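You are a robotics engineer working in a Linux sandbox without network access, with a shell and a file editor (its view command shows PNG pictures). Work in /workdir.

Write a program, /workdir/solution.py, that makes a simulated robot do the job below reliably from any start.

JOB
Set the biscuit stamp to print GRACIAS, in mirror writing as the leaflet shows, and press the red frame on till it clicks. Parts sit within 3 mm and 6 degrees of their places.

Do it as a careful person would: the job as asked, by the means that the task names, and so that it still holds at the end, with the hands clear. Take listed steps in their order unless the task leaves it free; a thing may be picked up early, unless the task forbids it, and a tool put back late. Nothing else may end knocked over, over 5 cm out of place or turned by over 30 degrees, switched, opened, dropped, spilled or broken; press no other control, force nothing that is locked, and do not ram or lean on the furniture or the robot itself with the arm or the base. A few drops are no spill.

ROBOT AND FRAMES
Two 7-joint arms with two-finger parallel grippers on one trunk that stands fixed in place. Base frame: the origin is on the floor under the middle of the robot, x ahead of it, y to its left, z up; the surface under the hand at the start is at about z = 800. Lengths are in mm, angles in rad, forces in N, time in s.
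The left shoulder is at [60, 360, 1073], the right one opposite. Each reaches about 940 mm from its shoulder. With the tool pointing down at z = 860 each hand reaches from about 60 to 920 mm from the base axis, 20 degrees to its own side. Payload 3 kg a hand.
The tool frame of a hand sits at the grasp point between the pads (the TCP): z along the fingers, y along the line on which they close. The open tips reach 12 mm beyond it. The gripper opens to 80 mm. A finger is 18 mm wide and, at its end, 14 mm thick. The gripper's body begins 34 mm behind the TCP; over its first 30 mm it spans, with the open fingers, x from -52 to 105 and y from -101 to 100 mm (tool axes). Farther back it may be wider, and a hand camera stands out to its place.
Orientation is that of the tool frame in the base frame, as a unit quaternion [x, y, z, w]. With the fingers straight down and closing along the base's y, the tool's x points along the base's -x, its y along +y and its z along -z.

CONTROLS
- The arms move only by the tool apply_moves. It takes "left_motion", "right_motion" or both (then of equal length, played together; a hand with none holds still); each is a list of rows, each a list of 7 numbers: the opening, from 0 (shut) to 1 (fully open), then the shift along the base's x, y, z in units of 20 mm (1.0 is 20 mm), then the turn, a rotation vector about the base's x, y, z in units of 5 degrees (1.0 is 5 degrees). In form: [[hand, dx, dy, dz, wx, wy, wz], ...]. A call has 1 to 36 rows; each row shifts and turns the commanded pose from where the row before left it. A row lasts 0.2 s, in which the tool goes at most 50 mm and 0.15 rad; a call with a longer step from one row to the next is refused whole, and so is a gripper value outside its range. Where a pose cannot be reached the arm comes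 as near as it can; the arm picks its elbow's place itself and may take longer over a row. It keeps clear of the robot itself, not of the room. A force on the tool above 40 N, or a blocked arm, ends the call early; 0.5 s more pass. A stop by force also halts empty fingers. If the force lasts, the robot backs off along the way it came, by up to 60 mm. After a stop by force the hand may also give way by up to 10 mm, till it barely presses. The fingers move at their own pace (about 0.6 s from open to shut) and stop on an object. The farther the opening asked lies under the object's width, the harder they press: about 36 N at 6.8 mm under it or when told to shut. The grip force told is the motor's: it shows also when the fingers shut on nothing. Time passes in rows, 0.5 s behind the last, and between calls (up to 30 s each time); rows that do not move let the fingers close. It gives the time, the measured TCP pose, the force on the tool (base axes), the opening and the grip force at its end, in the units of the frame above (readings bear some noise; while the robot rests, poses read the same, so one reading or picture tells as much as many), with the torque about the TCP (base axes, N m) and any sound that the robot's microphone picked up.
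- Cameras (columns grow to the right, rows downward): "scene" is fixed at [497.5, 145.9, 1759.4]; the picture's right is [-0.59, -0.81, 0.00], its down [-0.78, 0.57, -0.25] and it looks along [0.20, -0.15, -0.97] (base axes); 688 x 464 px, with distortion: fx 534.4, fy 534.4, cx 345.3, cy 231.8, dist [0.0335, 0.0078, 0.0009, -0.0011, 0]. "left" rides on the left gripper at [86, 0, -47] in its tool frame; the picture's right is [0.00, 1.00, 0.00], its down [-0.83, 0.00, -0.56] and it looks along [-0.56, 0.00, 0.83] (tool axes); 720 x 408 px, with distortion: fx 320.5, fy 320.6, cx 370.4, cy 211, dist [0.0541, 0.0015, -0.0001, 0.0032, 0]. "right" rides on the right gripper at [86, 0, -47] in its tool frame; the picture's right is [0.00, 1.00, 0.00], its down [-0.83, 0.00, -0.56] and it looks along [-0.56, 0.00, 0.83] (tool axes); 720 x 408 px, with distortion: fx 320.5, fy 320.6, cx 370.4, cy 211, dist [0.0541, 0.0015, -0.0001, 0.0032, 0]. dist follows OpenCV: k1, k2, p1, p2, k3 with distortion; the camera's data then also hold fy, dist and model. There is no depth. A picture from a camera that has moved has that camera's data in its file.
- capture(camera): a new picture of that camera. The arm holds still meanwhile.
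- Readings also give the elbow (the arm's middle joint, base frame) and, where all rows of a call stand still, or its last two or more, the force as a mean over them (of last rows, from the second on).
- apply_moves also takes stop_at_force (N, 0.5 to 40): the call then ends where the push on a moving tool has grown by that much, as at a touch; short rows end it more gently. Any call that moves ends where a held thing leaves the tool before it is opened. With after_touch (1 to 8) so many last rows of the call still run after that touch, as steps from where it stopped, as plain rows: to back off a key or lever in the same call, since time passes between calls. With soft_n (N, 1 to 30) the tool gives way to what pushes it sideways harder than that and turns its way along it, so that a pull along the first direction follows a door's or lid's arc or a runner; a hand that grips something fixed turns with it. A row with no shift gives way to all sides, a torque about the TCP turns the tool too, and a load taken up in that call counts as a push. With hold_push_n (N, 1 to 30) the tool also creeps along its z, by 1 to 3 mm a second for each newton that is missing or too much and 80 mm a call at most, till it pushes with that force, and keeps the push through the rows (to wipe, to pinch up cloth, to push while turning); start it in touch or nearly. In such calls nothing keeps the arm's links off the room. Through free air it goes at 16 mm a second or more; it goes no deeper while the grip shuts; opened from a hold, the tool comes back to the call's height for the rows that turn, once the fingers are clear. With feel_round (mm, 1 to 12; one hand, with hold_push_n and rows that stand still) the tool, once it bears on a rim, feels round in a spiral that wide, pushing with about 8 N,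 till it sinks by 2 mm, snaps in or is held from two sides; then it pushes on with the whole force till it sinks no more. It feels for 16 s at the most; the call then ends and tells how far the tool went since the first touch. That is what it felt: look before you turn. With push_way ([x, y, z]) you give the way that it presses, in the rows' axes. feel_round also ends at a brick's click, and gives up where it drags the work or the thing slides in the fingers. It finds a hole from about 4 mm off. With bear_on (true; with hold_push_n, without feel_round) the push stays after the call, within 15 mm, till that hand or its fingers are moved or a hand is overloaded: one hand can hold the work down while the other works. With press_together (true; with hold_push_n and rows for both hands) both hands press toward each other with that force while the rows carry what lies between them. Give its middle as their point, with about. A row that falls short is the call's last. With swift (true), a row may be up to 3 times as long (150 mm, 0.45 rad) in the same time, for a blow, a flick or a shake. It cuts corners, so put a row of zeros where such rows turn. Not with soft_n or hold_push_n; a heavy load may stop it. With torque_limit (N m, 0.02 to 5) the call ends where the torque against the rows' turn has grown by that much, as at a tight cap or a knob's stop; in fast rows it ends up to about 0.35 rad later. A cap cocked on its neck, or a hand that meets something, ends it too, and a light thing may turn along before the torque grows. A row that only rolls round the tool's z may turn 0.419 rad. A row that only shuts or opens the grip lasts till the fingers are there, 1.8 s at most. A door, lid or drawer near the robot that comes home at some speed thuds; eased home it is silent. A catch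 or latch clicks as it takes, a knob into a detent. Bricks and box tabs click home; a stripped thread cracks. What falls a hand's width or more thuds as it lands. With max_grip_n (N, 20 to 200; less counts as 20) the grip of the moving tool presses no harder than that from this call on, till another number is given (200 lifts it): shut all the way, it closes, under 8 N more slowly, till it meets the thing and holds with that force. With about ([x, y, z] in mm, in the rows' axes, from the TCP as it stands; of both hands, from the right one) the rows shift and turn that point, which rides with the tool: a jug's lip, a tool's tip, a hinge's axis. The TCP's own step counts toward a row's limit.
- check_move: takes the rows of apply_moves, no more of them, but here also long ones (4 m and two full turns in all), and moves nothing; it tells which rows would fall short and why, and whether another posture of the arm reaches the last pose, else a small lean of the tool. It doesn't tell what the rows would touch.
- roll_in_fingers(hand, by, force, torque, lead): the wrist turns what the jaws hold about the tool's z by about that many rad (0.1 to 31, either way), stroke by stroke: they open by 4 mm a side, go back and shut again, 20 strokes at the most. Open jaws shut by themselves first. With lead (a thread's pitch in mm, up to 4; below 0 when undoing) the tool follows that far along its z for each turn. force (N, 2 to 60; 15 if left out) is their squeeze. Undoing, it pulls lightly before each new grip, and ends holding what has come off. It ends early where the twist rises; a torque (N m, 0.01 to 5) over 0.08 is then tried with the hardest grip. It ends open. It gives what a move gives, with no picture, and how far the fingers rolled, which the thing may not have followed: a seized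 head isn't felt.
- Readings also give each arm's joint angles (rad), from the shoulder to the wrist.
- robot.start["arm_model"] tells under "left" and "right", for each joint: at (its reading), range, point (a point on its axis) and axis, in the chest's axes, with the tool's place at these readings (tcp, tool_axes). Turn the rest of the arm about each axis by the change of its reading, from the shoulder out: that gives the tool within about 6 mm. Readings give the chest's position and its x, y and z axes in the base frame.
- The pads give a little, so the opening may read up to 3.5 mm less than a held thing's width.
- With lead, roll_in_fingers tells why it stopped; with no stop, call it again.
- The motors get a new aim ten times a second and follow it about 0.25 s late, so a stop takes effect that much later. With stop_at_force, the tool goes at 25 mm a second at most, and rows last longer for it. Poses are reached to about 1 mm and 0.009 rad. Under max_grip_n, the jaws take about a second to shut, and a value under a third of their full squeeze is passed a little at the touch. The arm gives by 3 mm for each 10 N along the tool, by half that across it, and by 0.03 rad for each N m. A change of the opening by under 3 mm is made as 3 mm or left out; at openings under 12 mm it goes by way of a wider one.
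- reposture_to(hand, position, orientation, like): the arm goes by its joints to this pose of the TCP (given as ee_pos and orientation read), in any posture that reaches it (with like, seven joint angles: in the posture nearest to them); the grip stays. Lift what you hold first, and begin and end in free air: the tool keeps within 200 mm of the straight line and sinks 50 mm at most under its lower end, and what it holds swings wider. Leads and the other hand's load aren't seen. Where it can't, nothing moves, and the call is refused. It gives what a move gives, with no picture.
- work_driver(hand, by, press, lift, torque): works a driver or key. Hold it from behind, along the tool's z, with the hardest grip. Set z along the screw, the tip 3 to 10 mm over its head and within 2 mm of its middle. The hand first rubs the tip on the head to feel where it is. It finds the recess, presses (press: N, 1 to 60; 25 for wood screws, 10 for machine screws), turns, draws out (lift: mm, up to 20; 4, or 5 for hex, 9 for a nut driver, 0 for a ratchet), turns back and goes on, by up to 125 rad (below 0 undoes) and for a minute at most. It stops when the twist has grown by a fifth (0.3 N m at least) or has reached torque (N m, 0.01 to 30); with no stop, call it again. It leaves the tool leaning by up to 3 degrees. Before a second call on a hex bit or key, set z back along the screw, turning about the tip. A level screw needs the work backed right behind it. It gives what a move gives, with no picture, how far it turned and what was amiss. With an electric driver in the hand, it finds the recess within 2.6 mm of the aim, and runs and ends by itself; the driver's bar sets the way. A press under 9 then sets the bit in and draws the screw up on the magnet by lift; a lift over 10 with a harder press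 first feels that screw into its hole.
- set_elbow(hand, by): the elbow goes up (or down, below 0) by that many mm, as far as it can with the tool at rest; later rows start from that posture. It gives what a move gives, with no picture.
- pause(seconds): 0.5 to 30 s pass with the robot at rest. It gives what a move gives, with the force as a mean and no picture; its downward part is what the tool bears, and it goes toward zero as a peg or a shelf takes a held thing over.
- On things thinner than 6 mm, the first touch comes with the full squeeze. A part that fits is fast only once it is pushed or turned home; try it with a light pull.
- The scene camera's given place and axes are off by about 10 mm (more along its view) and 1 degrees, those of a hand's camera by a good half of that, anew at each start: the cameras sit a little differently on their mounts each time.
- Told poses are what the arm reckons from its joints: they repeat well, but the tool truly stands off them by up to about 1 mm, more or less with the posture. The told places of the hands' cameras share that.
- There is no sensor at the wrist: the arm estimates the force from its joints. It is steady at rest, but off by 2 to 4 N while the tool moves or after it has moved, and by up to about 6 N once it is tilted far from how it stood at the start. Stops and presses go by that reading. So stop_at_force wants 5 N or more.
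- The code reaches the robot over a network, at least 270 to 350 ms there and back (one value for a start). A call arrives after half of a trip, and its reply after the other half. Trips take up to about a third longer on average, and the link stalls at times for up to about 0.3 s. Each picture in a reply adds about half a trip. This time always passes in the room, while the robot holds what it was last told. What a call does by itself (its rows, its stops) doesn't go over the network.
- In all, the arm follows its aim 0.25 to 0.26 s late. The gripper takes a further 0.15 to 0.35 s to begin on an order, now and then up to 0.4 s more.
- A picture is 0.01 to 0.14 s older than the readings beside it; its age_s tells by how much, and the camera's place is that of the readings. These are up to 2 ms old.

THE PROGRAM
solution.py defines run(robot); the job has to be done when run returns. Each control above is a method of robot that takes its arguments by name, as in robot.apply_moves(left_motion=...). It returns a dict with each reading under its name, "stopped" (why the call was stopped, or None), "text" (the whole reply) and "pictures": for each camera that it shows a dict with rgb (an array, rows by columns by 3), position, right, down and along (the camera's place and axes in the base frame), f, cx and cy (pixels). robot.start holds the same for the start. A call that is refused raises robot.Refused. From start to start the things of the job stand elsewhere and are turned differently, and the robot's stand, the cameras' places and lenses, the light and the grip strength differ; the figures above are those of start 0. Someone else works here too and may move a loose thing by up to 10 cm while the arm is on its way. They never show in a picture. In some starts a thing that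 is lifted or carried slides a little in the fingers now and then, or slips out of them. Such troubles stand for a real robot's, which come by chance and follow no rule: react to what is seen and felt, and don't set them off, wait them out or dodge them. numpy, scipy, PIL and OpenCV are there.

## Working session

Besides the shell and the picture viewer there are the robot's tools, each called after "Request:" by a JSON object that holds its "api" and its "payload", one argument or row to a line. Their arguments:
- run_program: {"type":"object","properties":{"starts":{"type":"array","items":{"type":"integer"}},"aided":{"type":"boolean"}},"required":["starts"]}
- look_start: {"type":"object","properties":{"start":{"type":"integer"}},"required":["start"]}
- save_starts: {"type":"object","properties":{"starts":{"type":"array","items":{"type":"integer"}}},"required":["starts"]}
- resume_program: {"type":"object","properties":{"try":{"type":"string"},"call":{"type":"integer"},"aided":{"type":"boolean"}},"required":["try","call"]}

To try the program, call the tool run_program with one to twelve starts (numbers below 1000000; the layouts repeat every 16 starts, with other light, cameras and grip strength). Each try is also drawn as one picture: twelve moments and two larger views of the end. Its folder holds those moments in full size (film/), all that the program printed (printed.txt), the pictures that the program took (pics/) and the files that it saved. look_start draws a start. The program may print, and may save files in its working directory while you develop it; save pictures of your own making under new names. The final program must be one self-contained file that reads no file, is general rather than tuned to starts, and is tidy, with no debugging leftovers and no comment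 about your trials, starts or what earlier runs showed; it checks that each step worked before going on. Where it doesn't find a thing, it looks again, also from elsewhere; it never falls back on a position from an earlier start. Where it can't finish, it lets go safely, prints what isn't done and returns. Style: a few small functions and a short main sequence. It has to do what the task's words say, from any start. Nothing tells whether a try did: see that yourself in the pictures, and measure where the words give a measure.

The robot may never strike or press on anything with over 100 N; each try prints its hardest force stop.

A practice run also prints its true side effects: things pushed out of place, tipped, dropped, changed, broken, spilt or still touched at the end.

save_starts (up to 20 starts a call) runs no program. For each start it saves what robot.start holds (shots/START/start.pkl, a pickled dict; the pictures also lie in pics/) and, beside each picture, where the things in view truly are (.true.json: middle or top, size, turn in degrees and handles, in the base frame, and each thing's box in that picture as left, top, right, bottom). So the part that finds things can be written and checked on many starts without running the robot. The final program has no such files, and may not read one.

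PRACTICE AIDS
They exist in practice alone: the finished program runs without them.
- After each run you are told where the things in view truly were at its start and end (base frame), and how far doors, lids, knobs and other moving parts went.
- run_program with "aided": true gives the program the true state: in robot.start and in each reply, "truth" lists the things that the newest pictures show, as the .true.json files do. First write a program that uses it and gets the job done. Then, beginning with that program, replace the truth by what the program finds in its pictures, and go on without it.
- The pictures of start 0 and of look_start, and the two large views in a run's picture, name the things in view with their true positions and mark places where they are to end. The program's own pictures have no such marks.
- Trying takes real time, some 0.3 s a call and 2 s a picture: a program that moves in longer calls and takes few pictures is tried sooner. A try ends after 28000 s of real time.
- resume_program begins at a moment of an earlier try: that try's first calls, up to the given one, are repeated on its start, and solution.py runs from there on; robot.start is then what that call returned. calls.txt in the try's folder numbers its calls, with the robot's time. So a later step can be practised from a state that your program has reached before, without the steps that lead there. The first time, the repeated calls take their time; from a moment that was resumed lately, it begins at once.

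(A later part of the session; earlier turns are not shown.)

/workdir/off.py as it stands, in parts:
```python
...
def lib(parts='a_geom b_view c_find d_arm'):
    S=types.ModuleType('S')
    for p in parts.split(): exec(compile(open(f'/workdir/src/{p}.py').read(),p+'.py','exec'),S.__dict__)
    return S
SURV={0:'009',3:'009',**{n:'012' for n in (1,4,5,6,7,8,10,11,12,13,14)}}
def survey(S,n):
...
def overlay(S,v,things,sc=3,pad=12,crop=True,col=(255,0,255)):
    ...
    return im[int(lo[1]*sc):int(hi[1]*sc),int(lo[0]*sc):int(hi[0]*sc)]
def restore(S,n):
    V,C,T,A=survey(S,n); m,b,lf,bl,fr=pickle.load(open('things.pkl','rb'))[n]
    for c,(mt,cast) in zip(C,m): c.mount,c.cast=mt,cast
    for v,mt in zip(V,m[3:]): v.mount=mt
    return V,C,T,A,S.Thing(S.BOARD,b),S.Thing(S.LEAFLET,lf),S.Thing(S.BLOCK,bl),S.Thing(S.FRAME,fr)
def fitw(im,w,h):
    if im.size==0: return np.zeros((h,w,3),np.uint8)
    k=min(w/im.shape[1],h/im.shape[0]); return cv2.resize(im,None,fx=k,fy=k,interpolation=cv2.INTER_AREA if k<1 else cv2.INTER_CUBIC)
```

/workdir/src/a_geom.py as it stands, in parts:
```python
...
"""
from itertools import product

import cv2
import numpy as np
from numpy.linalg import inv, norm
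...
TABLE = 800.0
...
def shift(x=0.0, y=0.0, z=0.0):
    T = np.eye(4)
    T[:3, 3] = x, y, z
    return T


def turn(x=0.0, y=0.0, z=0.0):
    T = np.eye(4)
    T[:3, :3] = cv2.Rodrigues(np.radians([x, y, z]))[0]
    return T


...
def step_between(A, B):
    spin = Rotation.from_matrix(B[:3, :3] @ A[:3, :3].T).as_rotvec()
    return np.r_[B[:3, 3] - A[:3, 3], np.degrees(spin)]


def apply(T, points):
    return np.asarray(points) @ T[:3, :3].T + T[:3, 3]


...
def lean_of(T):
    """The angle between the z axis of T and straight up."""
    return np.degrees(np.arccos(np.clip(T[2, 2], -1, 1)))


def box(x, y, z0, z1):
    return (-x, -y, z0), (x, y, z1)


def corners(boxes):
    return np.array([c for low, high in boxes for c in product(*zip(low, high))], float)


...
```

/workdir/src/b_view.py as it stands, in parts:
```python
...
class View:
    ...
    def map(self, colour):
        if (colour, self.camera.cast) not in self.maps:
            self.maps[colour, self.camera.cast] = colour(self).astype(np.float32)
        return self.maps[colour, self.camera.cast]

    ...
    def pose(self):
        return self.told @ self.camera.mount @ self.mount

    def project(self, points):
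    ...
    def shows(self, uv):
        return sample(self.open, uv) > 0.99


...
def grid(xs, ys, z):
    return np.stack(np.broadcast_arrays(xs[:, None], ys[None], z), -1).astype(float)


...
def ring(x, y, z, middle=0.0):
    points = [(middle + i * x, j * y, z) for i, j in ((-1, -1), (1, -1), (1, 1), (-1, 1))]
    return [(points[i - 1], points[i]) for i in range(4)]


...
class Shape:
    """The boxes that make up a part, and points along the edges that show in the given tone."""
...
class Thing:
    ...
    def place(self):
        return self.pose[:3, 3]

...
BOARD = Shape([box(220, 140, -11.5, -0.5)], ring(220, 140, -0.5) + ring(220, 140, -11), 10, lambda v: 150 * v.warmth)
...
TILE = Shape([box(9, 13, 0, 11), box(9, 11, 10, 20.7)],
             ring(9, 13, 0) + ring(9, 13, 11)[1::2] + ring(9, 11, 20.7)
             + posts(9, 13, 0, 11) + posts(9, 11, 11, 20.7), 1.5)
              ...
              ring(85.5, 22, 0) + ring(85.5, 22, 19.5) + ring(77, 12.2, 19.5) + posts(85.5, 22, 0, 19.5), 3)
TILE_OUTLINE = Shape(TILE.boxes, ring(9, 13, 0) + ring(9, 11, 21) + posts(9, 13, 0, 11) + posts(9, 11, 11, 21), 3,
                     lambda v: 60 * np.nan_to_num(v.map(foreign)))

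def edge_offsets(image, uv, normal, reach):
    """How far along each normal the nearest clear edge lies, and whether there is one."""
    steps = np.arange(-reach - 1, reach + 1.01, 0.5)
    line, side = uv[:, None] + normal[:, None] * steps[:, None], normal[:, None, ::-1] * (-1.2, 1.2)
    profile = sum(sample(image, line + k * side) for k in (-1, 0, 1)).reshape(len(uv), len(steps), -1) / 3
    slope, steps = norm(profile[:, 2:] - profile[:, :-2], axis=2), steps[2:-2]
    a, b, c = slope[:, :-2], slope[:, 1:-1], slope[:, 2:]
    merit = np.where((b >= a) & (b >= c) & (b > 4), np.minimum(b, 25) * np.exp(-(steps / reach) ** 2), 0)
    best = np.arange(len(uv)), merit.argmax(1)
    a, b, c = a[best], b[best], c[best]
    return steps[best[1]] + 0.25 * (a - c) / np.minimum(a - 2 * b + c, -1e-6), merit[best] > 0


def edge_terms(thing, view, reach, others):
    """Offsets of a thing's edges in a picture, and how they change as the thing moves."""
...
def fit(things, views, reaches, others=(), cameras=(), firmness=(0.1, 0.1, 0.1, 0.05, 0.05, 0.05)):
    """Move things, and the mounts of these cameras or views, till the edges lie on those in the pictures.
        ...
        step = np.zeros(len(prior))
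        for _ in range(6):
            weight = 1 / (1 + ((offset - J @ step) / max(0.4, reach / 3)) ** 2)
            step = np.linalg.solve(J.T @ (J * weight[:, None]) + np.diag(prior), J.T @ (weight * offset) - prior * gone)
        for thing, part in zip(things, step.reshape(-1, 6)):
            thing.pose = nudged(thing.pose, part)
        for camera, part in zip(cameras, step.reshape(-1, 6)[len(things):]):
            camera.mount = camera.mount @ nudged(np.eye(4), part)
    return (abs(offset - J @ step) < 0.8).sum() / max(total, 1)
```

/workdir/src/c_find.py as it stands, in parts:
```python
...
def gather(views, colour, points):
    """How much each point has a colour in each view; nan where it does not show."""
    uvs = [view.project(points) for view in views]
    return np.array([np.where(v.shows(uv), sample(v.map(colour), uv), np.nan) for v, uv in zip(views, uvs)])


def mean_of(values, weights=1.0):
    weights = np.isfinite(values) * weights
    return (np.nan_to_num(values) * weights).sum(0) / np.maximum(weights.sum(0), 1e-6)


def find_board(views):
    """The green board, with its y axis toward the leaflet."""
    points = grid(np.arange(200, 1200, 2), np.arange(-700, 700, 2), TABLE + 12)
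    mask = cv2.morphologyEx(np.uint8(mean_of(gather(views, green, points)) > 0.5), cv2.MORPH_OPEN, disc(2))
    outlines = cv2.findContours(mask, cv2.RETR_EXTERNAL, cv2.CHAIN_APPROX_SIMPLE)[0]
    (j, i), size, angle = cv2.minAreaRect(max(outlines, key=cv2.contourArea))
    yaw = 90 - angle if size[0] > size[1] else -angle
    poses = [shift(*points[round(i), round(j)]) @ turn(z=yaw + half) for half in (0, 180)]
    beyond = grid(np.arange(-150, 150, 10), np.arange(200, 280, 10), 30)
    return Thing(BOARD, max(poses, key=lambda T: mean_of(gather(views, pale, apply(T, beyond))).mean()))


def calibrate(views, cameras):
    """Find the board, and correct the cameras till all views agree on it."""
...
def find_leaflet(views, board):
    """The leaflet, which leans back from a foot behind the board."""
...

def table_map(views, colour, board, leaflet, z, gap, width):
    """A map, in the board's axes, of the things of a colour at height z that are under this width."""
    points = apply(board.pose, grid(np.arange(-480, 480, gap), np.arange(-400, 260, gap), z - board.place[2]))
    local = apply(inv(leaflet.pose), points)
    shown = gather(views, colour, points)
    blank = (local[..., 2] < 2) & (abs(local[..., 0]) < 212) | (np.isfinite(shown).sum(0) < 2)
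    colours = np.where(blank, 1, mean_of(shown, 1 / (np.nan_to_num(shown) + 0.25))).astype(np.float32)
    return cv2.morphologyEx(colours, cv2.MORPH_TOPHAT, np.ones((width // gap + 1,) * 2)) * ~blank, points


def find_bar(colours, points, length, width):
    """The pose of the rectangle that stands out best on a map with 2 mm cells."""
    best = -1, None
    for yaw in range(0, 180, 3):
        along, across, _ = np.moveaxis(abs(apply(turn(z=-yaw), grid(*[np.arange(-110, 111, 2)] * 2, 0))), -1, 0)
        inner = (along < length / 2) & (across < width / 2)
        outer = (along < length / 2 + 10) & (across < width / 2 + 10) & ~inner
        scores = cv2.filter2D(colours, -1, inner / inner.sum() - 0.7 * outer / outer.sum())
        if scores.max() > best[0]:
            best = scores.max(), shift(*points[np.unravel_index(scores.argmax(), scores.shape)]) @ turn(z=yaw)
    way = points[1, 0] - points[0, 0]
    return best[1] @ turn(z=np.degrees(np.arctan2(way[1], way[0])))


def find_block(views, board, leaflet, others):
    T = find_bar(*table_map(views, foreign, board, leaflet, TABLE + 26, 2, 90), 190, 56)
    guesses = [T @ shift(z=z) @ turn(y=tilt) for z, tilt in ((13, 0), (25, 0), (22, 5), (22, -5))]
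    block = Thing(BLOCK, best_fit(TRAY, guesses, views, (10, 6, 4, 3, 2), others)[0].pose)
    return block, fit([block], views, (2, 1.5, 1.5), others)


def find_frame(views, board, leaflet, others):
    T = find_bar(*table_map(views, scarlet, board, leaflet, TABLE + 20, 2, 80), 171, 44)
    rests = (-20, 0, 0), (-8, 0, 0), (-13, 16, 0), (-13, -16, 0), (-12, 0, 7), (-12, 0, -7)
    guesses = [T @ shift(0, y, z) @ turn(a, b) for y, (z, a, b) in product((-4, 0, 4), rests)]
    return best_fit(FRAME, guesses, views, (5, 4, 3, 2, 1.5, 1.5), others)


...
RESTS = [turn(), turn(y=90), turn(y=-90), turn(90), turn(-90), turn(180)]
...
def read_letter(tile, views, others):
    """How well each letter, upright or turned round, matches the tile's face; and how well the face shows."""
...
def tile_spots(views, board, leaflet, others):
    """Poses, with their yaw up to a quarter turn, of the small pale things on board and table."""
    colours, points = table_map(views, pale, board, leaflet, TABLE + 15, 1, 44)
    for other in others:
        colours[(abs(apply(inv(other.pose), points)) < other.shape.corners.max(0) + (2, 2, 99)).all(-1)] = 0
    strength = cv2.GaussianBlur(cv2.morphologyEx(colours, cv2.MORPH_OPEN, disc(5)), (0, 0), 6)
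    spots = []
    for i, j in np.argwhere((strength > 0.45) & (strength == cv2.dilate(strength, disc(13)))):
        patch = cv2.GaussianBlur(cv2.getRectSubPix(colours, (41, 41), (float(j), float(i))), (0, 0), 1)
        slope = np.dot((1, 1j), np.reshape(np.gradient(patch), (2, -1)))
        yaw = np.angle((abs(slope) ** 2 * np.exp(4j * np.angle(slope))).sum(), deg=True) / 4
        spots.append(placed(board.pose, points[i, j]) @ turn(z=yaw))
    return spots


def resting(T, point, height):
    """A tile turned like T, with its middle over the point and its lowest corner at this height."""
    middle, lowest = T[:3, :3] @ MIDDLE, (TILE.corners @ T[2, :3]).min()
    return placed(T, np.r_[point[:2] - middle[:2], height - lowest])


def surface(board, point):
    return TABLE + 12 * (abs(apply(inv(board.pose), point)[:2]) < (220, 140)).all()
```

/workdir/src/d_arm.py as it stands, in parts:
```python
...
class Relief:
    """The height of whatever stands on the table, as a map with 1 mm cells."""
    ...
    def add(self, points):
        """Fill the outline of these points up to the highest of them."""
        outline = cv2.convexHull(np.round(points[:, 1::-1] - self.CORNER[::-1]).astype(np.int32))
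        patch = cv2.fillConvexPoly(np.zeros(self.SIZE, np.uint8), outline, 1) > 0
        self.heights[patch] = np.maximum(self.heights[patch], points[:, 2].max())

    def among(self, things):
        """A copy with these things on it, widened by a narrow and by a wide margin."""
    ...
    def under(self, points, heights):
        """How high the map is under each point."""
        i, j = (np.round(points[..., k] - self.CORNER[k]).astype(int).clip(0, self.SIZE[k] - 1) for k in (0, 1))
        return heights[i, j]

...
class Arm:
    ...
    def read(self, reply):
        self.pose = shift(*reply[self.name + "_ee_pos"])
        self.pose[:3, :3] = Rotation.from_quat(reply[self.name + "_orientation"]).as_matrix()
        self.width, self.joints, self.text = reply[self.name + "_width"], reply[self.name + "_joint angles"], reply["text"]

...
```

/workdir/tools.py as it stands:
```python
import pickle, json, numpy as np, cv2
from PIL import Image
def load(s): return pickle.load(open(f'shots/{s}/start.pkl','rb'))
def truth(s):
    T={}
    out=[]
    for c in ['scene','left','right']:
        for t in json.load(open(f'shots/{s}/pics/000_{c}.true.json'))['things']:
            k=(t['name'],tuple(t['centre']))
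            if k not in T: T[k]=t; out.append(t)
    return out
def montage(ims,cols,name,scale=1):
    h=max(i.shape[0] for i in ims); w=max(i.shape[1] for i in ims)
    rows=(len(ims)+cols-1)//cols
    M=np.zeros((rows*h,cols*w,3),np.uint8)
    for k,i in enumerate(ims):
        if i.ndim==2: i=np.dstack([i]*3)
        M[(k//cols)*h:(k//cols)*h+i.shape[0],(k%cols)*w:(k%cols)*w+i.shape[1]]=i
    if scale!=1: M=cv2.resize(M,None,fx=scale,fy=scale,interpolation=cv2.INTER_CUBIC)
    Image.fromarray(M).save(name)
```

View /workdir/v/a.png

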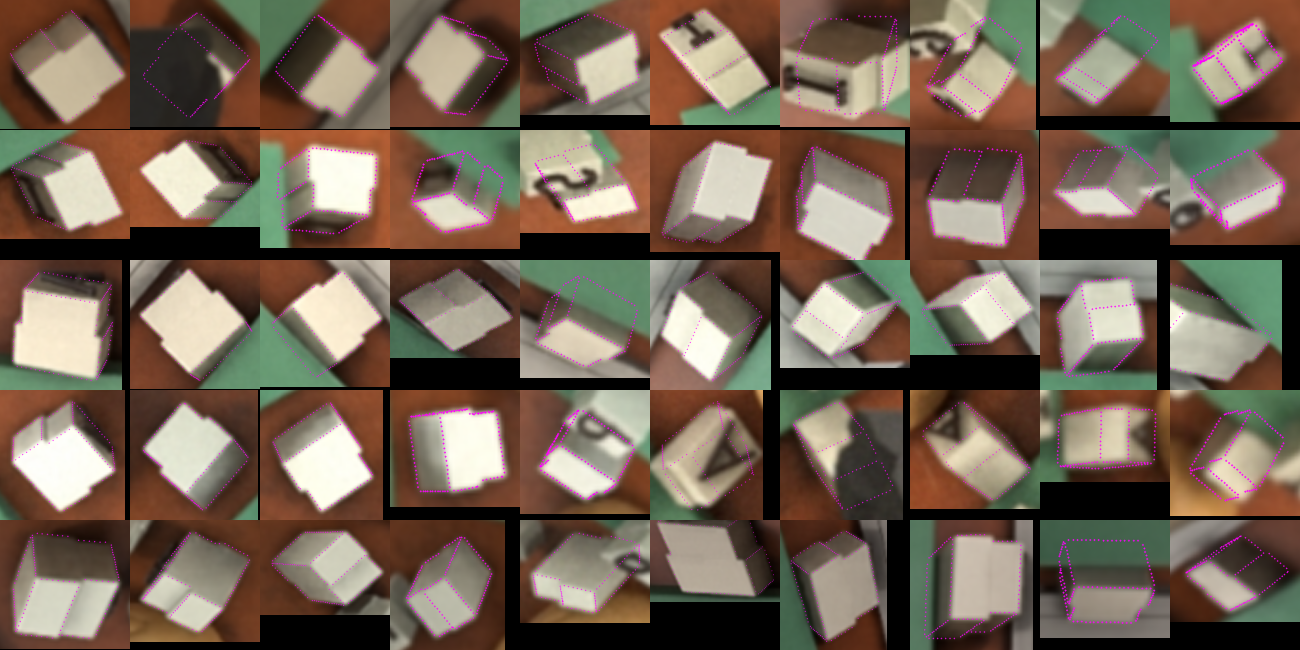

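```bash
cd /workdir && python3 - <<'E'
s=open('src/b_view.py').read()
i=s.index('TILE_OUTLINE ='); j=s.index('\n\n\ndef edge_offsets')
s=s[:i].rstrip('\n')+s[j:]
s=s.replace("/ max(total, 1)","/ (total + 20)")
open('src/b_view.py','w').write(s)
s=open('src/c_find.py').read()
s=s.replace("grid(np.arange(-480, 480, gap), np.arange(-400, 260, gap)","grid(np.arange(-420, 420, gap), np.arange(-380, 220, gap)")
s+='''

def judged(tile, agreement, views, others):
    """The merit of a fitted tile. It gets its letter, and is turned so that this stands along its y axis."""
    matches, shown = read_letter(tile, views, others)
    letter, way = max(matches, key=matches.get)
    tile.pose = tile.pose @ turn(z=90 - 90 * way)
    tile.letter = letter if matches[letter, way] > 0.65 else None
    return agreement + 0.5 * min(shown, 1) * (matches[letter, way] - 0.55)


def find_tile(spot, views, board, others):
    """The tile at a spot: standing if that fits, else lying, else leaning on something; or None."""
    point = spot[:3, 3]
    heights = {surface(board, point + (x, y, 0)) for x, y in product((-14, 14), repeat=2)}
    standing = [turn(z=yaw) @ rest for rest in RESTS[::5] for yaw in range(0, 180, 30)]
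    lying = [turn(z=yaw) @ rest for rest in RESTS[1:4:2] for yaw in range(0, 360, 30)]
    leaning = [turn(*lean) @ T for T in standing[:6] + lying[::3] for lean in ((28, 0), (-28, 0), (0, 28), (0, -28))]
    best = 0.62, None
    for turns, firmness in ((standing[:6:3], 1), (standing + lying, 1), (leaning, 0.05)):
        for T, height in product(turns, heights):
            tile = Thing(TILE, resting(spot @ T, point, height))
            agreement = fit([tile], views, (5, 4, 3, 2, 1.5), others, firmness=(0.1, 0.1, 0.3, firmness, firmness, 0.05))
            if agreement > best[0] - 0.2:
                best = max(best, (judged(tile, agreement, views, others), tile), key=lambda pair: pair[0])
        if best[0] > 0.76:
            break
    return best
'''
open('src/c_find.py','w').write(s)
E
cat > t4.py <<'E'
from off import *
import sys
from multiprocessing import Pool
S=lib(); ims=[]
cv2.setNumThreads(0)
def one(n):
    V,C,T,A,b,lf,bl,fr=restore(S,n); t0=time.time()
    sp=S.tile_spots(V,b,lf,[bl,fr]); tt=[t for t in T if 'tile' in t['name']]; out=[]; good=[]
    for P in sp:
        d=[np.linalg.norm(P[:2,3]-t['centre'][:2]) for t in tt]; t=tt[int(np.argmin(d))] if min(d)<10 else None
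        q,th=S.find_tile(P,V,b,[bl,fr,lf,b])
        nm=(t['name'][7]+('*%d'%t['tilt'] if t['tilt'] else '')) if t else '-'
        if th is None:
            out.append(nm+':none'); continue
        e=np.abs(S.apply(th.pose,(0,0,11.7))-t['centre']).max() if t else 0
        ey=(np.degrees(np.arctan2(th.pose[1,0],th.pose[0,0]))-t['yaw']+90*(1+(nm[0] not in 'is')))%(180*(1+(nm[0] not in 'is')))-90*(1+(nm[0] not in 'is')) if t else 0
        if t and th.letter==nm.upper() and e<4 and abs(ey)<5 and S.lean_of(th.pose)<5: good.append(q)
        else: out.append('%s:%s q%.2f lean%.0f e%.0f y%.0f'%(nm,th.letter,q,S.lean_of(th.pose),e,ey))
    return '%d %.0fs good %d min %.2f  '%(n,time.time()-t0,len(good),min(good))+' | '.join(out)
for r in Pool(2).map(one,list(SURV)): print(r)
E
OMP_NUM_THREADS=1 OPENBLAS_NUM_THREADS=1 python3 t4.py
```

```text
0 2s good 10 min 0.92  
3 6s good 9 min 0.84  r*90:None q0.71 lean89 e1 y-5
1 9s good 10 min 0.90  -:none | -:none | -:none
4 15s good 7 min 0.84  a:none | i*33:I q0.87 lean35 e3 y2 | s:S q0.72 lean1 e4 y1
5 11s good 9 min 0.95  -:none | -:none | -:none | i*90:None q0.86 lean90 e2 y-38
6 4s good 9 min 0.81  s*90:None q0.83 lean89 e3 y50
7 13s good 9 min 0.81  -:none | a*90:None q0.76 lean90 e1 y-142
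8 14s good 8 min 0.86  -:none | -:none | -:none | i*90:None q0.78 lean90 e2 y1 | a*90:None q0.85 lean89 e2 y126
10 10s good 9 min 0.81  a*33:A q0.87 lean35 e3 y-1
11 4s good 9 min 0.88  g*90:None q0.80 lean90 e1 y1
12 2s good 10 min 0.82  
13 15s good 9 min 0.74  -:none | a*90:None q0.75 lean89 e3 y76
14 22s good 9 min 0.73  s:none
```

```bash
cd /workdir && rm -f v/a.png && cat > t5.py <<'E'
from off import *
S=lib(); ims=[]
for n,nm in ((4,'a'),(14,'s')):
    V,C,T,A,b,lf,bl,fr=restore(S,n)
    print(n,[S.step_between(np.eye(4),c.mount).round(1) for c in C]); print(np.array([S.step_between(np.eye(4),v.mount) for v in V]).round(1).T)
    for t in T:
        if t['name']=='letter %s tile'%nm:
            P=S.shift(*t['centre'])@S.turn(z=t['yaw'])@S.shift(z=-11.7)
            th=S.Thing(S.TILE,P); print(t['centre'],S.apply(S.inv(b.pose),t['centre']))
            ims+=[fitw(overlay(S,v,[th],5,pad=8),120,120) for v in V]
montage(ims,11,'v/a.png')
E
python3 t5.py
```

```text
4 [array([-5.8,  9.2,  0.9,  0. ,  0.7, -0.7]), array([ 2.9, -3.4,  0.1, -0.3, -0. , -0.7]), array([-2.1, -4.3, 19. , -0.1, -0.2, -0.3])]
[[-0.   0.   0.   0.  -0.2  0.1 -0.   0.6 -0.1  0.5  0.2]
 [-0.1 -0.1  0.2  0.1  0.   0.   0.1  0.4  0.1  0.3 -0.9]
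 [ 0.3 -0.1  0.  -0.1  0.3 -0.3  0.2 -1.  -0.6  0.9 -1.7]
 [-0.   0.  -0.  -0.   0.   0.1  0.  -0.  -0.   0.   0.2]
 [ 0.   0.   0.1 -0.  -0.  -0.1 -0.1  0.1  0.   0.1  0. ]
 [-0.   0.   0.1 -0.   0.   0.   0.   0.  -0.   0.1 -0. ]]
[576.0, -122.0, 824.0] [101.88 -85.01  12.16]
[758.0, 168.0, 824.0] [-186.29   99.87   12.58]
14 [array([ 3.5, -0.2,  2.4, -0.3, -0.5,  0.4]), array([ 0.3,  2.6, 15.8,  0.1, -0.1,  0.1]), array([-0.8, -2.5, 12.7,  0.2,  0.1,  0.5])]
[[-0.  -0.  -0.2 -0.1  0.  -0.  -0.7 -0.1  0.1  0.8 -0. ]
 [-0.  -0.2  0.2  0.1  0.1 -0.4 -0.6  0.6 -0.3  0.1  0.1]
 [ 0.3 -0.3 -0.2 -0.1 -0.2 -0.1  0.5 -0.6 -0.5  1.3  0.1]
 [-0.   0.  -0.  -0.   0.   0.1  0.1 -0.1 -0.   0.1 -0.1]
 [ 0.   0.  -0.   0.  -0.   0.  -0.1  0.  -0.   0.1  0. ]
 [ 0.   0.  -0.   0.  -0.   0.1 -0.1 -0.   0.  -0.1 -0. ]]
[847.0, -261.0, 812.0] [240.94  88.61  -0.15]
```

View /workdir/v/a.png

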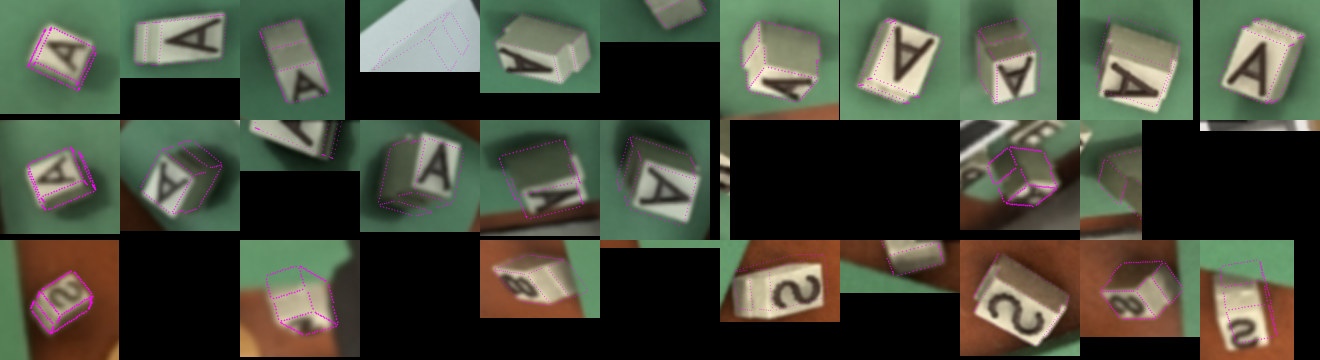

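```bash
cd /workdir && python3 - <<'E'
s=open('src/c_find.py').read()
s=s.replace('''def table_map(views, colour, board, leaflet, z, gap, width):
    """A map, in the board's axes, of the things of a colour at height z that are under this width."""
    points = apply(board.pose, grid(np.arange(-420, 420, gap), np.arange(-380, 220, gap), z - board.place[2]))
''','''def surface(board, points):
    return TABLE + 12 * (abs(apply(inv(board.pose), points)[..., :2]) < (220, 140)).all(-1)


def table_map(views, colour, board, leaflet, height, gap, width):
    """A map, in the board's axes, of the things of a colour that reach this height and are under this width."""
    points = apply(board.pose, grid(np.arange(-420, 420, gap), np.arange(-380, 220, gap), 0))
    points[..., 2] = surface(board, points) + height
''')
s=s.replace('''def surface(board, point):
    return TABLE + 12 * (abs(apply(inv(board.pose), point)[:2]) < (220, 140)).all()


''','')
s=s.replace("leaflet, TABLE + 15, 1, 44)","leaflet, 15, 1, 44)")
s=s.replace('''    T = find_bar(*table_map(views, foreign, board, leaflet, TABLE + 26, 2, 90), 190, 56)
    guesses = [T @ shift(z=z) @ turn(y=tilt) for z, tilt in ((13, 0), (25, 0), (22, 5), (22, -5))]''','''    T = find_bar(*table_map(views, foreign, board, leaflet, 18, 2, 90), 190, 56)
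    guesses = [T @ shift(z=z) @ turn(y=tilt) for z, tilt in ((39, 0), (51, 0), (48, 5), (48, -5))]''')
s=s.replace("leaflet, TABLE + 20, 2, 80), 171, 44)","leaflet, 15, 2, 80), 171, 44)")
s=s.replace("rests = (-20, 0, 0), (-8, 0, 0), (-13, 16, 0), (-13, -16, 0), (-12, 0, 7), (-12, 0, -7)","rests = (0, 0, 0), (12, 0, 0), (7, 16, 0), (7, -16, 0), (8, 0, 7), (8, 0, -7)")
s=s.replace("shift(*points[np.unravel_index(scores.argmax(), scores.shape)]) @ turn(z=yaw)","shift(*points[np.unravel_index(scores.argmax(), scores.shape)][:2], TABLE) @ turn(z=yaw)")
s=s.replace('''"""The pose of the rectangle that stands out best on a map with 2 mm cells."""''','''"""The pose, on the table, of the rectangle that stands out best on a map with 2 mm cells."""''')
open('src/c_find.py','w').write(s)
E
cat > t3.py <<'E'
from off import *
from multiprocessing import Pool
S=lib(); cv2.setNumThreads(0)
def yaw(T): return np.degrees(np.arctan2(T[1,0],T[0,0]))
def one(n):
    V,C,T,A=survey(S,n); t0=time.time()
    b=S.calibrate(V,C); lf=S.find_leaflet(V,b); bl,q=S.find_block(V,b,lf,[]); fr,qf=S.find_frame(V,b,lf,[bl])
    tt=[t for t in T if 'tile' in t['name']]; tr={t['name']:t for t in T}
    res=[S.find_tile(P,V,b,[bl,fr,lf,b]) for P in S.tile_spots(V,b,lf,[bl,fr])]; tiles=[t for q,t in res if t]
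    def err():
        E=[]
        for th in tiles:
            c=S.apply(th.pose,(0,0,11.7)); E.append(min((c-t['centre'] for t in tt),key=np.linalg.norm))
        return 'mean%s sd%s'%(np.mean(E,0).round(1),np.std(E,0).round(1))
    e0=err(); m0=[c.mount for c in C]
    things=[b,bl,fr,*tiles]
    qq=S.fit(things,V,(2,2,1.5,1.5),things+[lf],cameras=C+V)
    pickle.dump(([(c.mount,c.cast) for c in C]+[v.mount for v in V],b.pose,lf.pose,bl.pose,fr.pose,[(t.pose,t.letter) for t in tiles]),open('things/%d.pkl'%n,'wb'))
    return '%d %.0fs bl%.2f fr%.2f min%.2f %s | %s -> %s q%.2f dm %s bz %.1f'%(n,time.time()-t0,q,qf,min(q for q,t in res if t),''.join(sorted(t.letter or '?' for t in tiles)),e0,err(),qq,[np.abs(S.step_between(a,c.mount)[:3]).max().round(1).item() for a,c in zip(m0,C)],b.place[2])
for r in Pool(2).map(one,list(SURV),1): print(r)
E
mkdir -p things; export OMP_NUM_THREADS=1 OPENBLAS_NUM_THREADS=1; python3 t3.py
```

```text
0 6s bl0.79 fr0.70 min0.93 AACEGIPRSU | mean[ 1.  -0.6  0.2] sd[1.6 0.7 0.4] -> mean[ 1.  -0.4  0.1] sd[0.5 0.3 0.4] q0.90 dm [0.4, 0.7, 5.9] bz 812.1
3 10s bl0.77 fr0.68 min0.72 ?AACEGIPSU | mean[ 0.2 -0.1  1.1] sd[1.5 0.7 0.4] -> mean[ 0.2 -0.   0.3] sd[0.5 0.2 0.1] q0.84 dm [2.4, 0.6, 5.3] bz 812.3
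1 13s bl0.90 fr0.77 min0.90 AACEGIPRSU | mean[-0.3  0.2 -0.2] sd[1.4 0.6 0.2] -> mean[-0.   0.5  0.1] sd[0.4 0.2 0.2] q0.86 dm [0.9, 1.4, 4.2] bz 812.2
4 17s bl0.80 fr0.77 min0.72 AACEGIPRSU | mean[ 0.6  1.1 -0.2] sd[2.  0.7 0.8] -> mean[0.3 0.3 0.2] sd[0.9 0.5 0.4] q0.87 dm [0.8, 2.7, 5.0] bz 812.4
5 15s bl0.87 fr0.79 min0.86 ?AACEGPRSU | mean[ 0.6  1.  -0. ] sd[1.2 0.6 0.3] -> mean[0.4 0.7 0. ] sd[0.3 0.2 0.1] q0.89 dm [1.0, 1.2, 5.5] bz 812.3
6 8s bl0.66 fr0.77 min0.81 ?AACEGIPRU | mean[-0.4  0.1 -1.3] sd[2.1 0.8 0.2] -> mean[ 0.1  0.2 -0.8] sd[0.8 0.4 0.1] q0.90 dm [2.6, 2.0, 6.9] bz 811.4
7 17s bl0.82 fr0.72 min0.75 ?ACEGIPRSU | mean[ 0.1 -0.6 -0.2] sd[0.3 0.2 0.3] -> mean[ 0.1 -0.9 -0.8] sd[0.2 0.4 0.1] q0.89 dm [0.5, 2.4, 7.3] bz 811.3
8 17s bl0.82 fr0.77 min0.78 ??ACEGPRSU | mean[ 0.1  0.5 -0.6] sd[1.3 0.6 0.3] -> mean[ 0.   0.2 -0.3] sd[0.3 0.3 0.3] q0.89 dm [0.8, 2.4, 4.8] bz 811.9
10 15s bl0.67 fr0.77 min0.80 AACEGIPRSU | mean[-0.3 -0.1 -0.3] sd[2.2 0.7 0.4] -> mean[-0.2 -0.4  0. ] sd[0.7 0.3 0.2] q0.82 dm [1.7, 1.2, 4.6] bz 812.0
11 9s bl0.85 fr0.83 min0.80 ?AACEIPRSU | mean[-0.5  0.7  0.1] sd[1.2 0.6 0.2] -> mean[-0.7  0.6  0.2] sd[0.6 0.3 0.2] q0.86 dm [0.6, 1.3, 5.8] bz 812.3
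12 7s bl0.76 fr0.83 min0.83 AACEGIPRSU | mean[-0.7  0.1  0.4] sd[1.3 0.4 0.2] -> mean[-0.5 -0.2  1. ] sd[0.8 0.3 0.3] q0.88 dm [0.7, 0.6, 3.8] bz 813.1
13 20s bl0.69 fr0.76 min0.74 ?ACEGIPRSU | mean[ 0.3  0.1 -0.4] sd[2.5 1.2 0.5] -> mean[0.  0.3 0. ] sd[0.7 0.3 0.4] q0.84 dm [1.8, 3.2, 6.2] bz 812.6
14 29s bl0.60 fr0.68 min0.72 AACEGIPRU | mean[ 0.3  0.2 -0.3] sd[0.8 0.4 0.5] -> mean[ 0.   0.  -0.1] sd[0.1 0.1 0.4] q0.74 dm [2.5, 0.9, 4.2] bz 811.8
```

```bash
cd /workdir && python3 - <<'E'
s=open('off.py').read()
i=s.index('def restore'); j=s.index('def fitw')
s=s[:i]+'''def restore(S,n):
    V,C,T,A=survey(S,n); m,b,lf,bl,fr,tl=pickle.load(open('things/%d.pkl'%n,'rb'))
    for c,(mt,cast) in zip(C,m): c.mount,c.cast=mt,cast
    for v,mt in zip(V,m[3:]): v.mount=mt
    return V,C,T,A,S.Thing(S.BOARD,b),S.Thing(S.LEAFLET,lf),S.Thing(S.BLOCK,bl),S.Thing(S.FRAME,fr),[S.Thing(S.TILE,p,l) for p,l in tl]
'''+s[j:]
open('off.py','w').write(s)
E
cat > t5.py <<'E'
from off import *
from multiprocessing import Pool
S=lib(); cv2.setNumThreads(0)
def one(n):
    V,C,T,A,b,lf,bl,fr,tiles=restore(S,n)
    things=[bl,fr,*tiles]; tt=[t for t in T if 'tile' in t['name']]
    q=S.fit(things,V,(3,2,2,1.5,1.5,1.5),things+[lf,b],cameras=C+V)
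    E=np.array([min((S.apply(th.pose,(0,0,11.7))-t['centre'] for t in tt),key=np.linalg.norm) for th in tiles if S.lean_of(th.pose)<5])
    out=[]
    for z in (-0.5,-11):
      for e in S.ring(220,140,z):
        th=S.Thing(S.Shape(S.BOARD.boxes,[e],10,S.BOARD.tone),b.pose); mid=np.mean(e,0); o=b.pose[:3,:3]@np.array([np.sign(mid[0]),np.sign(mid[1]),0])
        J=[];r=[]
        for v in V[1:]:
            p,sl,off,c=S.edge_terms(th,v,4,things+[lf]); 
            if len(p) and ((v.pose[:3,3]-S.apply(b.pose,mid))@o>0)==(z<-5): J.append(np.c_[sl@o,sl[:,2]]); r.append(off)
        if not J: out.append(np.nan); continue
        J=np.concatenate(J); r=np.concatenate(r); out.append(np.median(r/J[:,0]))
    return '%d q%.2f mean%s sd%s %s %s'%(n,q,E.mean(0).round(1),E.std(0).round(1),np.round(out,1),[S.step_between(np.eye(4),c.mount)[:3].round() for c in C[:2]])
for r in Pool(2).map(one,list(SURV),1): print(r)
E
export OMP_NUM_THREADS=1 OPENBLAS_NUM_THREADS=1; python3 t5.py
```

```text
0 q0.90 mean[ 1.1 -0.5  0. ] sd[0.5 0.4 0.4] [0.8 0.2 0.5 0.3 nan 0.  nan nan] [array([ 2.,  0., -8.]), array([2., 1., 4.])]
3 q0.84 mean[ 0.1 -0.1  0.4] sd[0.6 0.3 0.1] [0.3 0.3 0.3 0.2 0.1 0.1 nan 0.3] [array([ -1.,   2., -10.]), array([-3.,  6., 11.])]
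1 q0.86 mean[-0.1  0.6  0.1] sd[0.5 0.6 0.2] [ 0.6  0.3  0.5  0.3  0.4  0.3  0.5 -0.6] [array([-1., -3.,  2.]), array([ 2.,  7., -4.])]
4 q0.88 mean[0.1 0.3 0.1] sd[0.7 0.8 0.5] [0.6 0.2 0.6 0.1 nan 0.1 0.4 0.3] [array([-6., 10., -0.]), array([ 4., -3., -3.])]
5 q0.90 mean[0.4 0.7 0. ] sd[0.4 0.7 0.1] [ 0.9  0.3  0.8  0.5  0.5 -0.   1.   nan] [array([ 1., -2., -6.]), array([2., 0., 3.])]
6 q0.91 mean[ 0.2  0.2 -0.7] sd[0.7 0.7 0.2] [ 0.5  0.4  0.3  0.4  0.1  0.2  0.7 -0.7] [array([2., 2., 3.]), array([-1., -0.,  0.])]
7 q0.89 mean[ 0.1 -1.1 -0.8] sd[0.4 0.7 0.1] [0.5 0.3 0.6 0.3 0.9 0.1 0.  0.3] [array([-1., -4.,  6.]), array([ 2.,  3., -9.])]
8 q0.90 mean[-0.1  0.4 -0.4] sd[0.3 0.5 0.3] [0.5 0.4 0.6 0.4 0.9 0.3 0.9 nan] [array([-4.,  8.,  2.]), array([ 1.,  5., -9.])]
10 q0.83 mean[-0.1 -0.4  0.1] sd[0.5 0.7 0.3] [0.7 0.6 1.2 0.6 0.9 0.3 0.6 nan] [array([-2., -4., -3.]), array([ 0.,  1., -5.])]
11 q0.86 mean[-0.9  0.5  0.3] sd[0.6 0.5 0.2] [ 0.8  0.4  0.6  0.3  0.5  0.5  0.7 -0.3] [array([-4., -5., -5.]), array([ 1.,  3., -8.])]
12 q0.88 mean[-0.5 -0.1  1.1] sd[0.8 0.6 0.3] [0.6 0.4 0.5 0.4 0.4 0.4 0.4 0.1] [array([ 5., -6., 10.]), array([ 3.,  6., -0.])]
13 q0.85 mean[-0.   0.4  0.1] sd[0.8 0.3 0.5] [ 0.3  0.4  0.3  0.4  0.3  0.4 -0.4  0.1] [array([3., 4., 2.]), array([ 5.,  0., -9.])]
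14 q0.78 mean[-0.3 -0.   0.3] sd[0.3 0.4 0.3] [ 0.9  0.7  1.1  0.3  0.4 -0.5  0.5  nan] [array([1., 1., 1.]), array([ 2.,  1., 14.])]
```

```bash
cd /workdir && cat > t5.py <<'E'
from off import *
S=lib()
V,C,T,A,b,lf,bl,fr,tiles=restore(S,14)
things=[b,bl,fr,*tiles]
for v in V:
    r=[]
    for grp in ([b],[bl],[fr],tiles):
        o=[S.edge_terms(t,v,3,things+[lf]) for t in grp]; off=np.concatenate([x[2] for x in o]); c=sum(x[3] for x in o)
        r.append('%.2f/%.2f(%d)'%((abs(off)<.8).sum()/max(c,1),len(off)/max(c,1),c))
    print(v.camera.name,r,v.image.mean().round(),S.step_between(np.eye(4),v.mount).round(1))
for P in S.tile_spots(V,b,lf,[bl,fr]+tiles):
    q,t=S.find_tile(P,V,b,things+[lf]); print(P[:3,3],q,t and t.letter)
montage([overlay(S,V[k],things,1,crop=False) for k in(2,8)],2,'v/a.png')
E
rm -f v/a.png; python3 t5.py
```

```text
scene ['0.70/1.00(135)', '0.99/1.00(342)', '0.86/1.00(352)', '0.81/1.00(1242)'] 98.0 [ 0.1 -0.1  0.2  0.  -0.   0. ]
left ['0.95/1.00(55)', '0.88/0.91(163)', '0.00/0.00(0)', '0.82/0.99(958)'] 113.0 [ 0.4  0.4  0.2 -0.   0.1  0. ]
left ['0.78/0.85(103)', '0.80/1.00(342)', '0.74/1.00(352)', '0.80/1.00(1109)'] 107.0 [-0.4  0.2  0.5 -0.1 -0.  -0. ]
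left ['0.89/1.00(73)', '0.94/1.00(267)', '0.00/0.00(0)', '0.86/0.97(936)'] 109.0 [-0.4 -0.4 -0.4 -0.  -0.  -0. ]
left ['0.72/0.87(108)', '0.75/1.00(269)', '0.00/0.00(0)', '0.76/0.98(1215)'] 116.0 [-0.1  0.1 -0.3  0.  -0.  -0. ]
left ['0.98/1.00(61)', '0.97/1.00(172)', '0.00/0.00(0)', '0.81/1.00(713)'] 119.0 [ 0.5 -0.4  0.1  0.1  0.   0. ]
right ['0.80/0.86(49)', '0.71/0.90(198)', '0.58/0.98(104)', '0.45/0.93(863)'] 113.0 [-1.5 -1.5  0.3  0.   0.   0. ]
right ['0.77/0.95(57)', '0.93/0.99(150)', '0.73/0.99(304)', '0.85/1.00(556)'] 103.0 [ 0.2  0.4 -1.1 -0.1 -0.1  0.1]
right ['0.73/0.99(132)', '0.95/1.00(342)', '0.86/1.00(112)', '0.76/1.00(1199)'] 117.0 [ 0.6 -0.8 -1.  -0.1 -0.2 -0. ]
right ['0.75/0.91(80)', '0.48/0.89(342)', '0.45/0.91(137)', '0.43/0.94(1097)'] 109.0 [0.7 1.1 2.2 0.1 0.2 0.1]
right ['0.46/0.81(54)', '0.18/0.85(226)', '0.42/0.91(300)', '0.50/0.97(521)'] 111.0 [ 0.   0.9 -0.   0.1  0.1 -0.1]
[ 845.9  -259.82  815.  ] 0.7143641581846257 S
```

View /workdir/v/a.png

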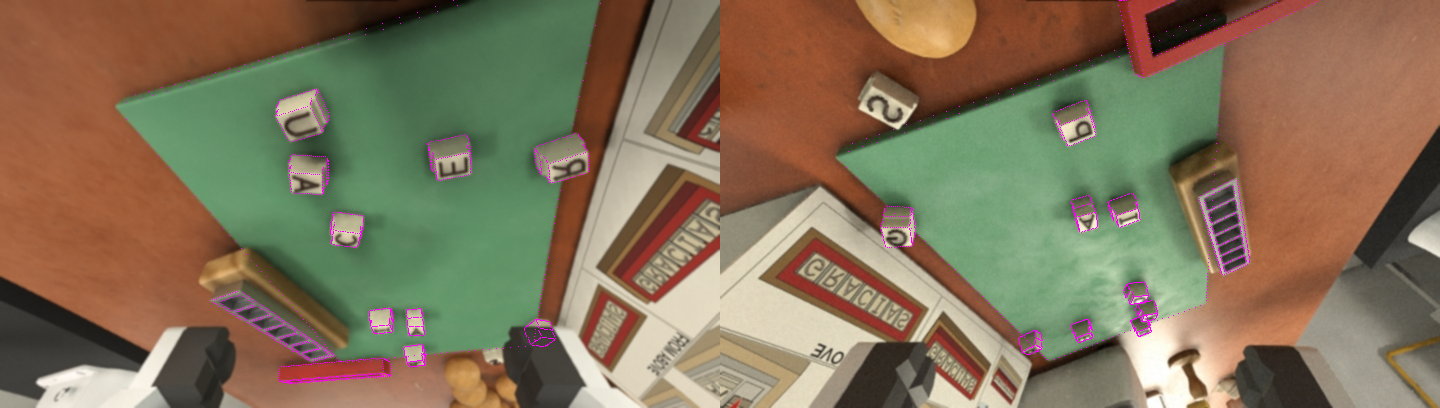

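```bash
cd /workdir && cat > t5.py <<'E'
from off import *
S=lib()
for n in (14,3):
  V,C,T,A,b,lf,bl,fr,tiles=restore(S,n)
  things=[b,bl,fr,*tiles]
  for v in V: v.mount=np.eye(4)
  for re,cams in (((8,6,5,4,3,3),C),((5,4,3,3,2,2,1.5),C+V),((5,4,3,3,2,2,1.5),C+V)):
    print(S.fit(things,V,re,things+[lf],cameras=cams),[S.step_between(np.eye(4),c.mount).round(1) for c in C[:2]])
  for v in V[6:]:
    r=[]
    for grp in ([b],[bl],[fr],tiles):
        o=[S.edge_terms(t,v,3,things+[lf]) for t in grp]; off=np.concatenate([x[2] for x in o]); c=sum(x[3] for x in o)
        r.append('%.2f/%.2f(%d)'%((abs(off)<.8).sum()/max(c,1),len(off)/max(c,1),c))
    print(v.camera.name,r,S.step_between(np.eye(4),v.mount).round(1))
E
python3 t5.py
```

```text
0.6856125356125357 [array([ 1.9,  0.9, -2.6, -0.2, -0.3,  0.3]), array([ 1.8, -0.9, 10.9, -0.4, -0.2, -0.2])]
0.8427122061881656 [array([ 0.7,  0.9,  0.8, -0.1, -0. ,  0.2]), array([ 1.9,  0.4, 12.9, -0.1, -0.2, -0.4])]
0.8419460549533653 [array([ 0.7,  0.9,  0.8, -0.1, -0. ,  0.2]), array([ 1.9,  0.4, 12.9, -0.1, -0.2, -0.4])]
right ['0.98/1.00(48)', '0.87/0.92(198)', '0.85/1.00(105)', '0.85/1.00(896)'] [-1.  -0.6 -0.2  0.1 -0.1  0. ]
right ['0.86/0.95(57)', '0.95/0.99(150)', '0.74/0.98(303)', '0.84/1.00(573)'] [-0.7  0.9  0.5 -0.  -0.   0. ]
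right ['0.70/0.98(132)', '0.96/1.00(342)', '0.84/1.00(112)', '0.78/1.00(1218)'] [-0.2  0.2  0.3 -0.1 -0.  -0. ]
right ['0.82/0.94(83)', '0.94/0.97(342)', '0.78/1.00(144)', '0.83/1.00(1096)'] [ 1.1  0.5  0.4  0.   0.1 -0. ]
right ['0.98/1.00(54)', '0.94/0.99(245)', '0.78/1.00(281)', '0.82/1.00(506)'] [ 0.8 -1.  -0.6  0.1  0.   0. ]
0.7310746729132149 [array([-2.4,  1.1, -6.5,  0.3,  0.7, -0.4]), array([-3. ,  5.7, 14.4,  0.1, -0.1, -0.9])]
0.8408468386213194 [array([-1.3,  1.5, -9.7,  0.4,  0.5, -0. ]), array([-2.7,  5.9, 11.5,  0.1, -0.2, -0.5])]
0.842111269614836 [array([-1.3,  1.5, -9.7,  0.4,  0.5, -0. ]), array([-2.7,  5.9, 11.5,  0.1, -0.2, -0.5])]
right ['0.87/0.95(62)', '0.89/0.97(284)', '0.77/1.00(331)', '0.81/1.00(572)'] [ 0.5 -0.7  0.2  0.  -0.  -0. ]
right ['0.85/0.99(92)', '1.00/1.00(342)', '0.93/1.00(243)', '0.81/0.97(894)'] [-0.4 -0.8 -0.8  0.  -0.   0. ]
right ['0.94/1.00(87)', '0.92/0.99(342)', '1.00/1.00(27)', '0.84/1.00(1182)'] [-0.7  0.1 -0.1  0.  -0.1 -0. ]
right ['0.99/1.00(70)', '0.88/1.00(307)', '0.83/1.00(352)', '0.79/1.00(694)'] [-0.5  0.9  1.   0.   0.1  0. ]
right ['0.96/1.00(80)', '0.87/0.94(342)', '0.83/1.00(112)', '0.82/1.00(1108)'] [ 1.2  0.7 -0.1 -0.1 -0.  -0. ]
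```

```bash
cd /workdir
cat >> src/c_find.py <<'E'


def find_relief(views, board, leaflet, things):
    """The heights of board and leaflet, and of all else that stands about but for these things."""
    relief, movable = Relief(), Relief().among(things)
    cells = grid(*(low + np.arange(2, size, 4) for low, size in zip(Relief.CORNER, Relief.SIZE)), 0)
    standing = movable.under(cells, movable.wide) == TABLE
    for level, top in pairwise((16, 30, 44, 60, 80, 100, 125)):
        shown = gather(views, foreign, cells + (0, 0, TABLE + level))
        filled = (mostly(shown) > 0.45) | ~np.any([view.shows(view.project(cells + (0, 0, TABLE + level))) for view in views], 0)
        standing &= cv2.morphologyEx(np.uint8(filled), cv2.MORPH_OPEN, np.ones((3, 3))) > 0
        relief.heights[np.kron(standing, np.ones((4, 4), bool))] = TABLE + top
    relief.heights[Relief().among([Thing(Shape([box(216, 175, -20, 20)], ring(1, 1, 0), 1), leaflet.pose)]).heights > TABLE] = TABLE
    relief.add(apply(board.pose, BOARD.corners))
    for y in range(-163, 163, 4):
        relief.add(apply(leaflet.pose, corners([((-211, y, 0), (211, y + 4, 0))])))
    relief.add(apply(leaflet.pose, corners([((-211, 163, 0), (211, 163, -90))])))
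    return relief
E
python3 - <<'E'
s=open('src/c_find.py').read()
s=s.replace('''def find_board(''','''def mostly(values):
    """A mean over views in which the few that say no count for more."""
    return mean_of(values, 1 / (np.nan_to_num(values) + 0.25))


def find_board(''')
s=s.replace("mean_of(shown, 1 / (np.nan_to_num(shown) + 0.25))","mostly(shown)")
open('src/c_find.py','w').write(s)
s=open('src/a_geom.py').read()
s=s.replace("from itertools import product","from itertools import product\n\n\ndef pairwise(a): return zip(a, a[1:])")
open('src/a_geom.py','w').write(s)
s=open('t3.py').read()
s=s.replace("(2,2,1.5,1.5)","(5,4,3,3,2,2,1.5)").replace("    pickle.dump","    res2=[S.find_tile(P,V,b,things+[lf]) for P in S.tile_spots(V,b,lf,things[1:])]; tiles+=[t for q,t in res2 if t]\n    pickle.dump")
open('t3.py','w').write(s)
E
export OMP_NUM_THREADS=1 OPENBLAS_NUM_THREADS=1; python3 t3.py | cut -c1-50,85-125
cat > t5.py <<'E'
from off import *
S=lib(); ims=[]
for n in (0,3,4,6,7,8,10,13,14):
    V,C,T,A,b,lf,bl,fr,tiles=restore(S,n); t0=time.time()
    R=S.find_relief(V,b,lf,[bl,fr]+tiles).among([bl,fr]+tiles)
    pts=S.apply(b.pose,S.grid(np.arange(-440,440,2),np.arange(-330,400,2),0))
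    ims.append(cv2.applyColorMap(np.uint8(np.clip((R.under(pts,R.heights)-800)*1.9,0,255)).T[::-1],cv2.COLORMAP_TURBO)[...,::-1])
print(time.time()-t0)
montage(ims,3,'v/a.png',0.85)
E
rm -f v/a.png; python3 t5.py
```

```text
0 8s bl0.79 fr0.70 min0.93 AACEGIPRSU | mean[ 1.  [ 1.  -0.4  0.1] sd[0.5 0.3 0.4] q0.90 dm
3 12s bl0.77 fr0.68 min0.72 ?AACEGIPSU | mean[ 0.2n[ 0.1 -0.   0.3] sd[0.5 0.2 0.1] q0.84 d
1 28s bl0.90 fr0.77 min0.90 AACEGIPRSU | mean[-0.3n[-0.   0.5  0.1] sd[0.4 0.2 0.2] q0.86 d
4 18s bl0.80 fr0.77 min0.72 AACEGIPRSU | mean[ 0.6n[0.3 0.3 0.2] sd[0.9 0.5 0.5] q0.87 dm [
5 21s bl0.87 fr0.79 min0.86 ?AACEGPRSU | mean[ 0.6n[0.4 0.7 0. ] sd[0.3 0.2 0.1] q0.89 dm [
6 10s bl0.66 fr0.77 min0.81 ?AACEGIPRU | mean[-0.4n[ 0.1  0.2 -0.8] sd[0.8 0.4 0.1] q0.90 d
7 24s bl0.82 fr0.72 min0.75 ?ACEGIPRSU | mean[ 0.1n[ 0.1 -0.9 -0.8] sd[0.2 0.4 0.1] q0.89 d
8 33s bl0.82 fr0.77 min0.78 ??ACEGPRSU | mean[ 0.1n[ 0.   0.2 -0.3] sd[0.3 0.3 0.3] q0.89 d
10 17s bl0.67 fr0.77 min0.80 AACEGIPRSU | mean[-0.an[-0.1 -0.5  0.1] sd[0.6 0.3 0.2] q0.83 
11 11s bl0.85 fr0.83 min0.80 ?AACEIPRSU | mean[-0.an[-0.7  0.6  0.2] sd[0.6 0.3 0.2] q0.86 
12 8s bl0.76 fr0.83 min0.83 AACEGIPRSU | mean[-0.7n[-0.5 -0.2  1. ] sd[0.8 0.3 0.3] q0.88 d
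13 25s bl0.69 fr0.76 min0.74 ?ACEGIPRSU | mean[ 0.an[0.1 0.3 0.1] sd[0.7 0.3 0.4] q0.84 dm 
14 29s bl0.60 fr0.68 min0.72 AACEGIPRSU | mean[ 0.an[-0.  -0.4  1.2] sd[0.1 0.1 0.3] q0.83 
1.5003859996795654
```

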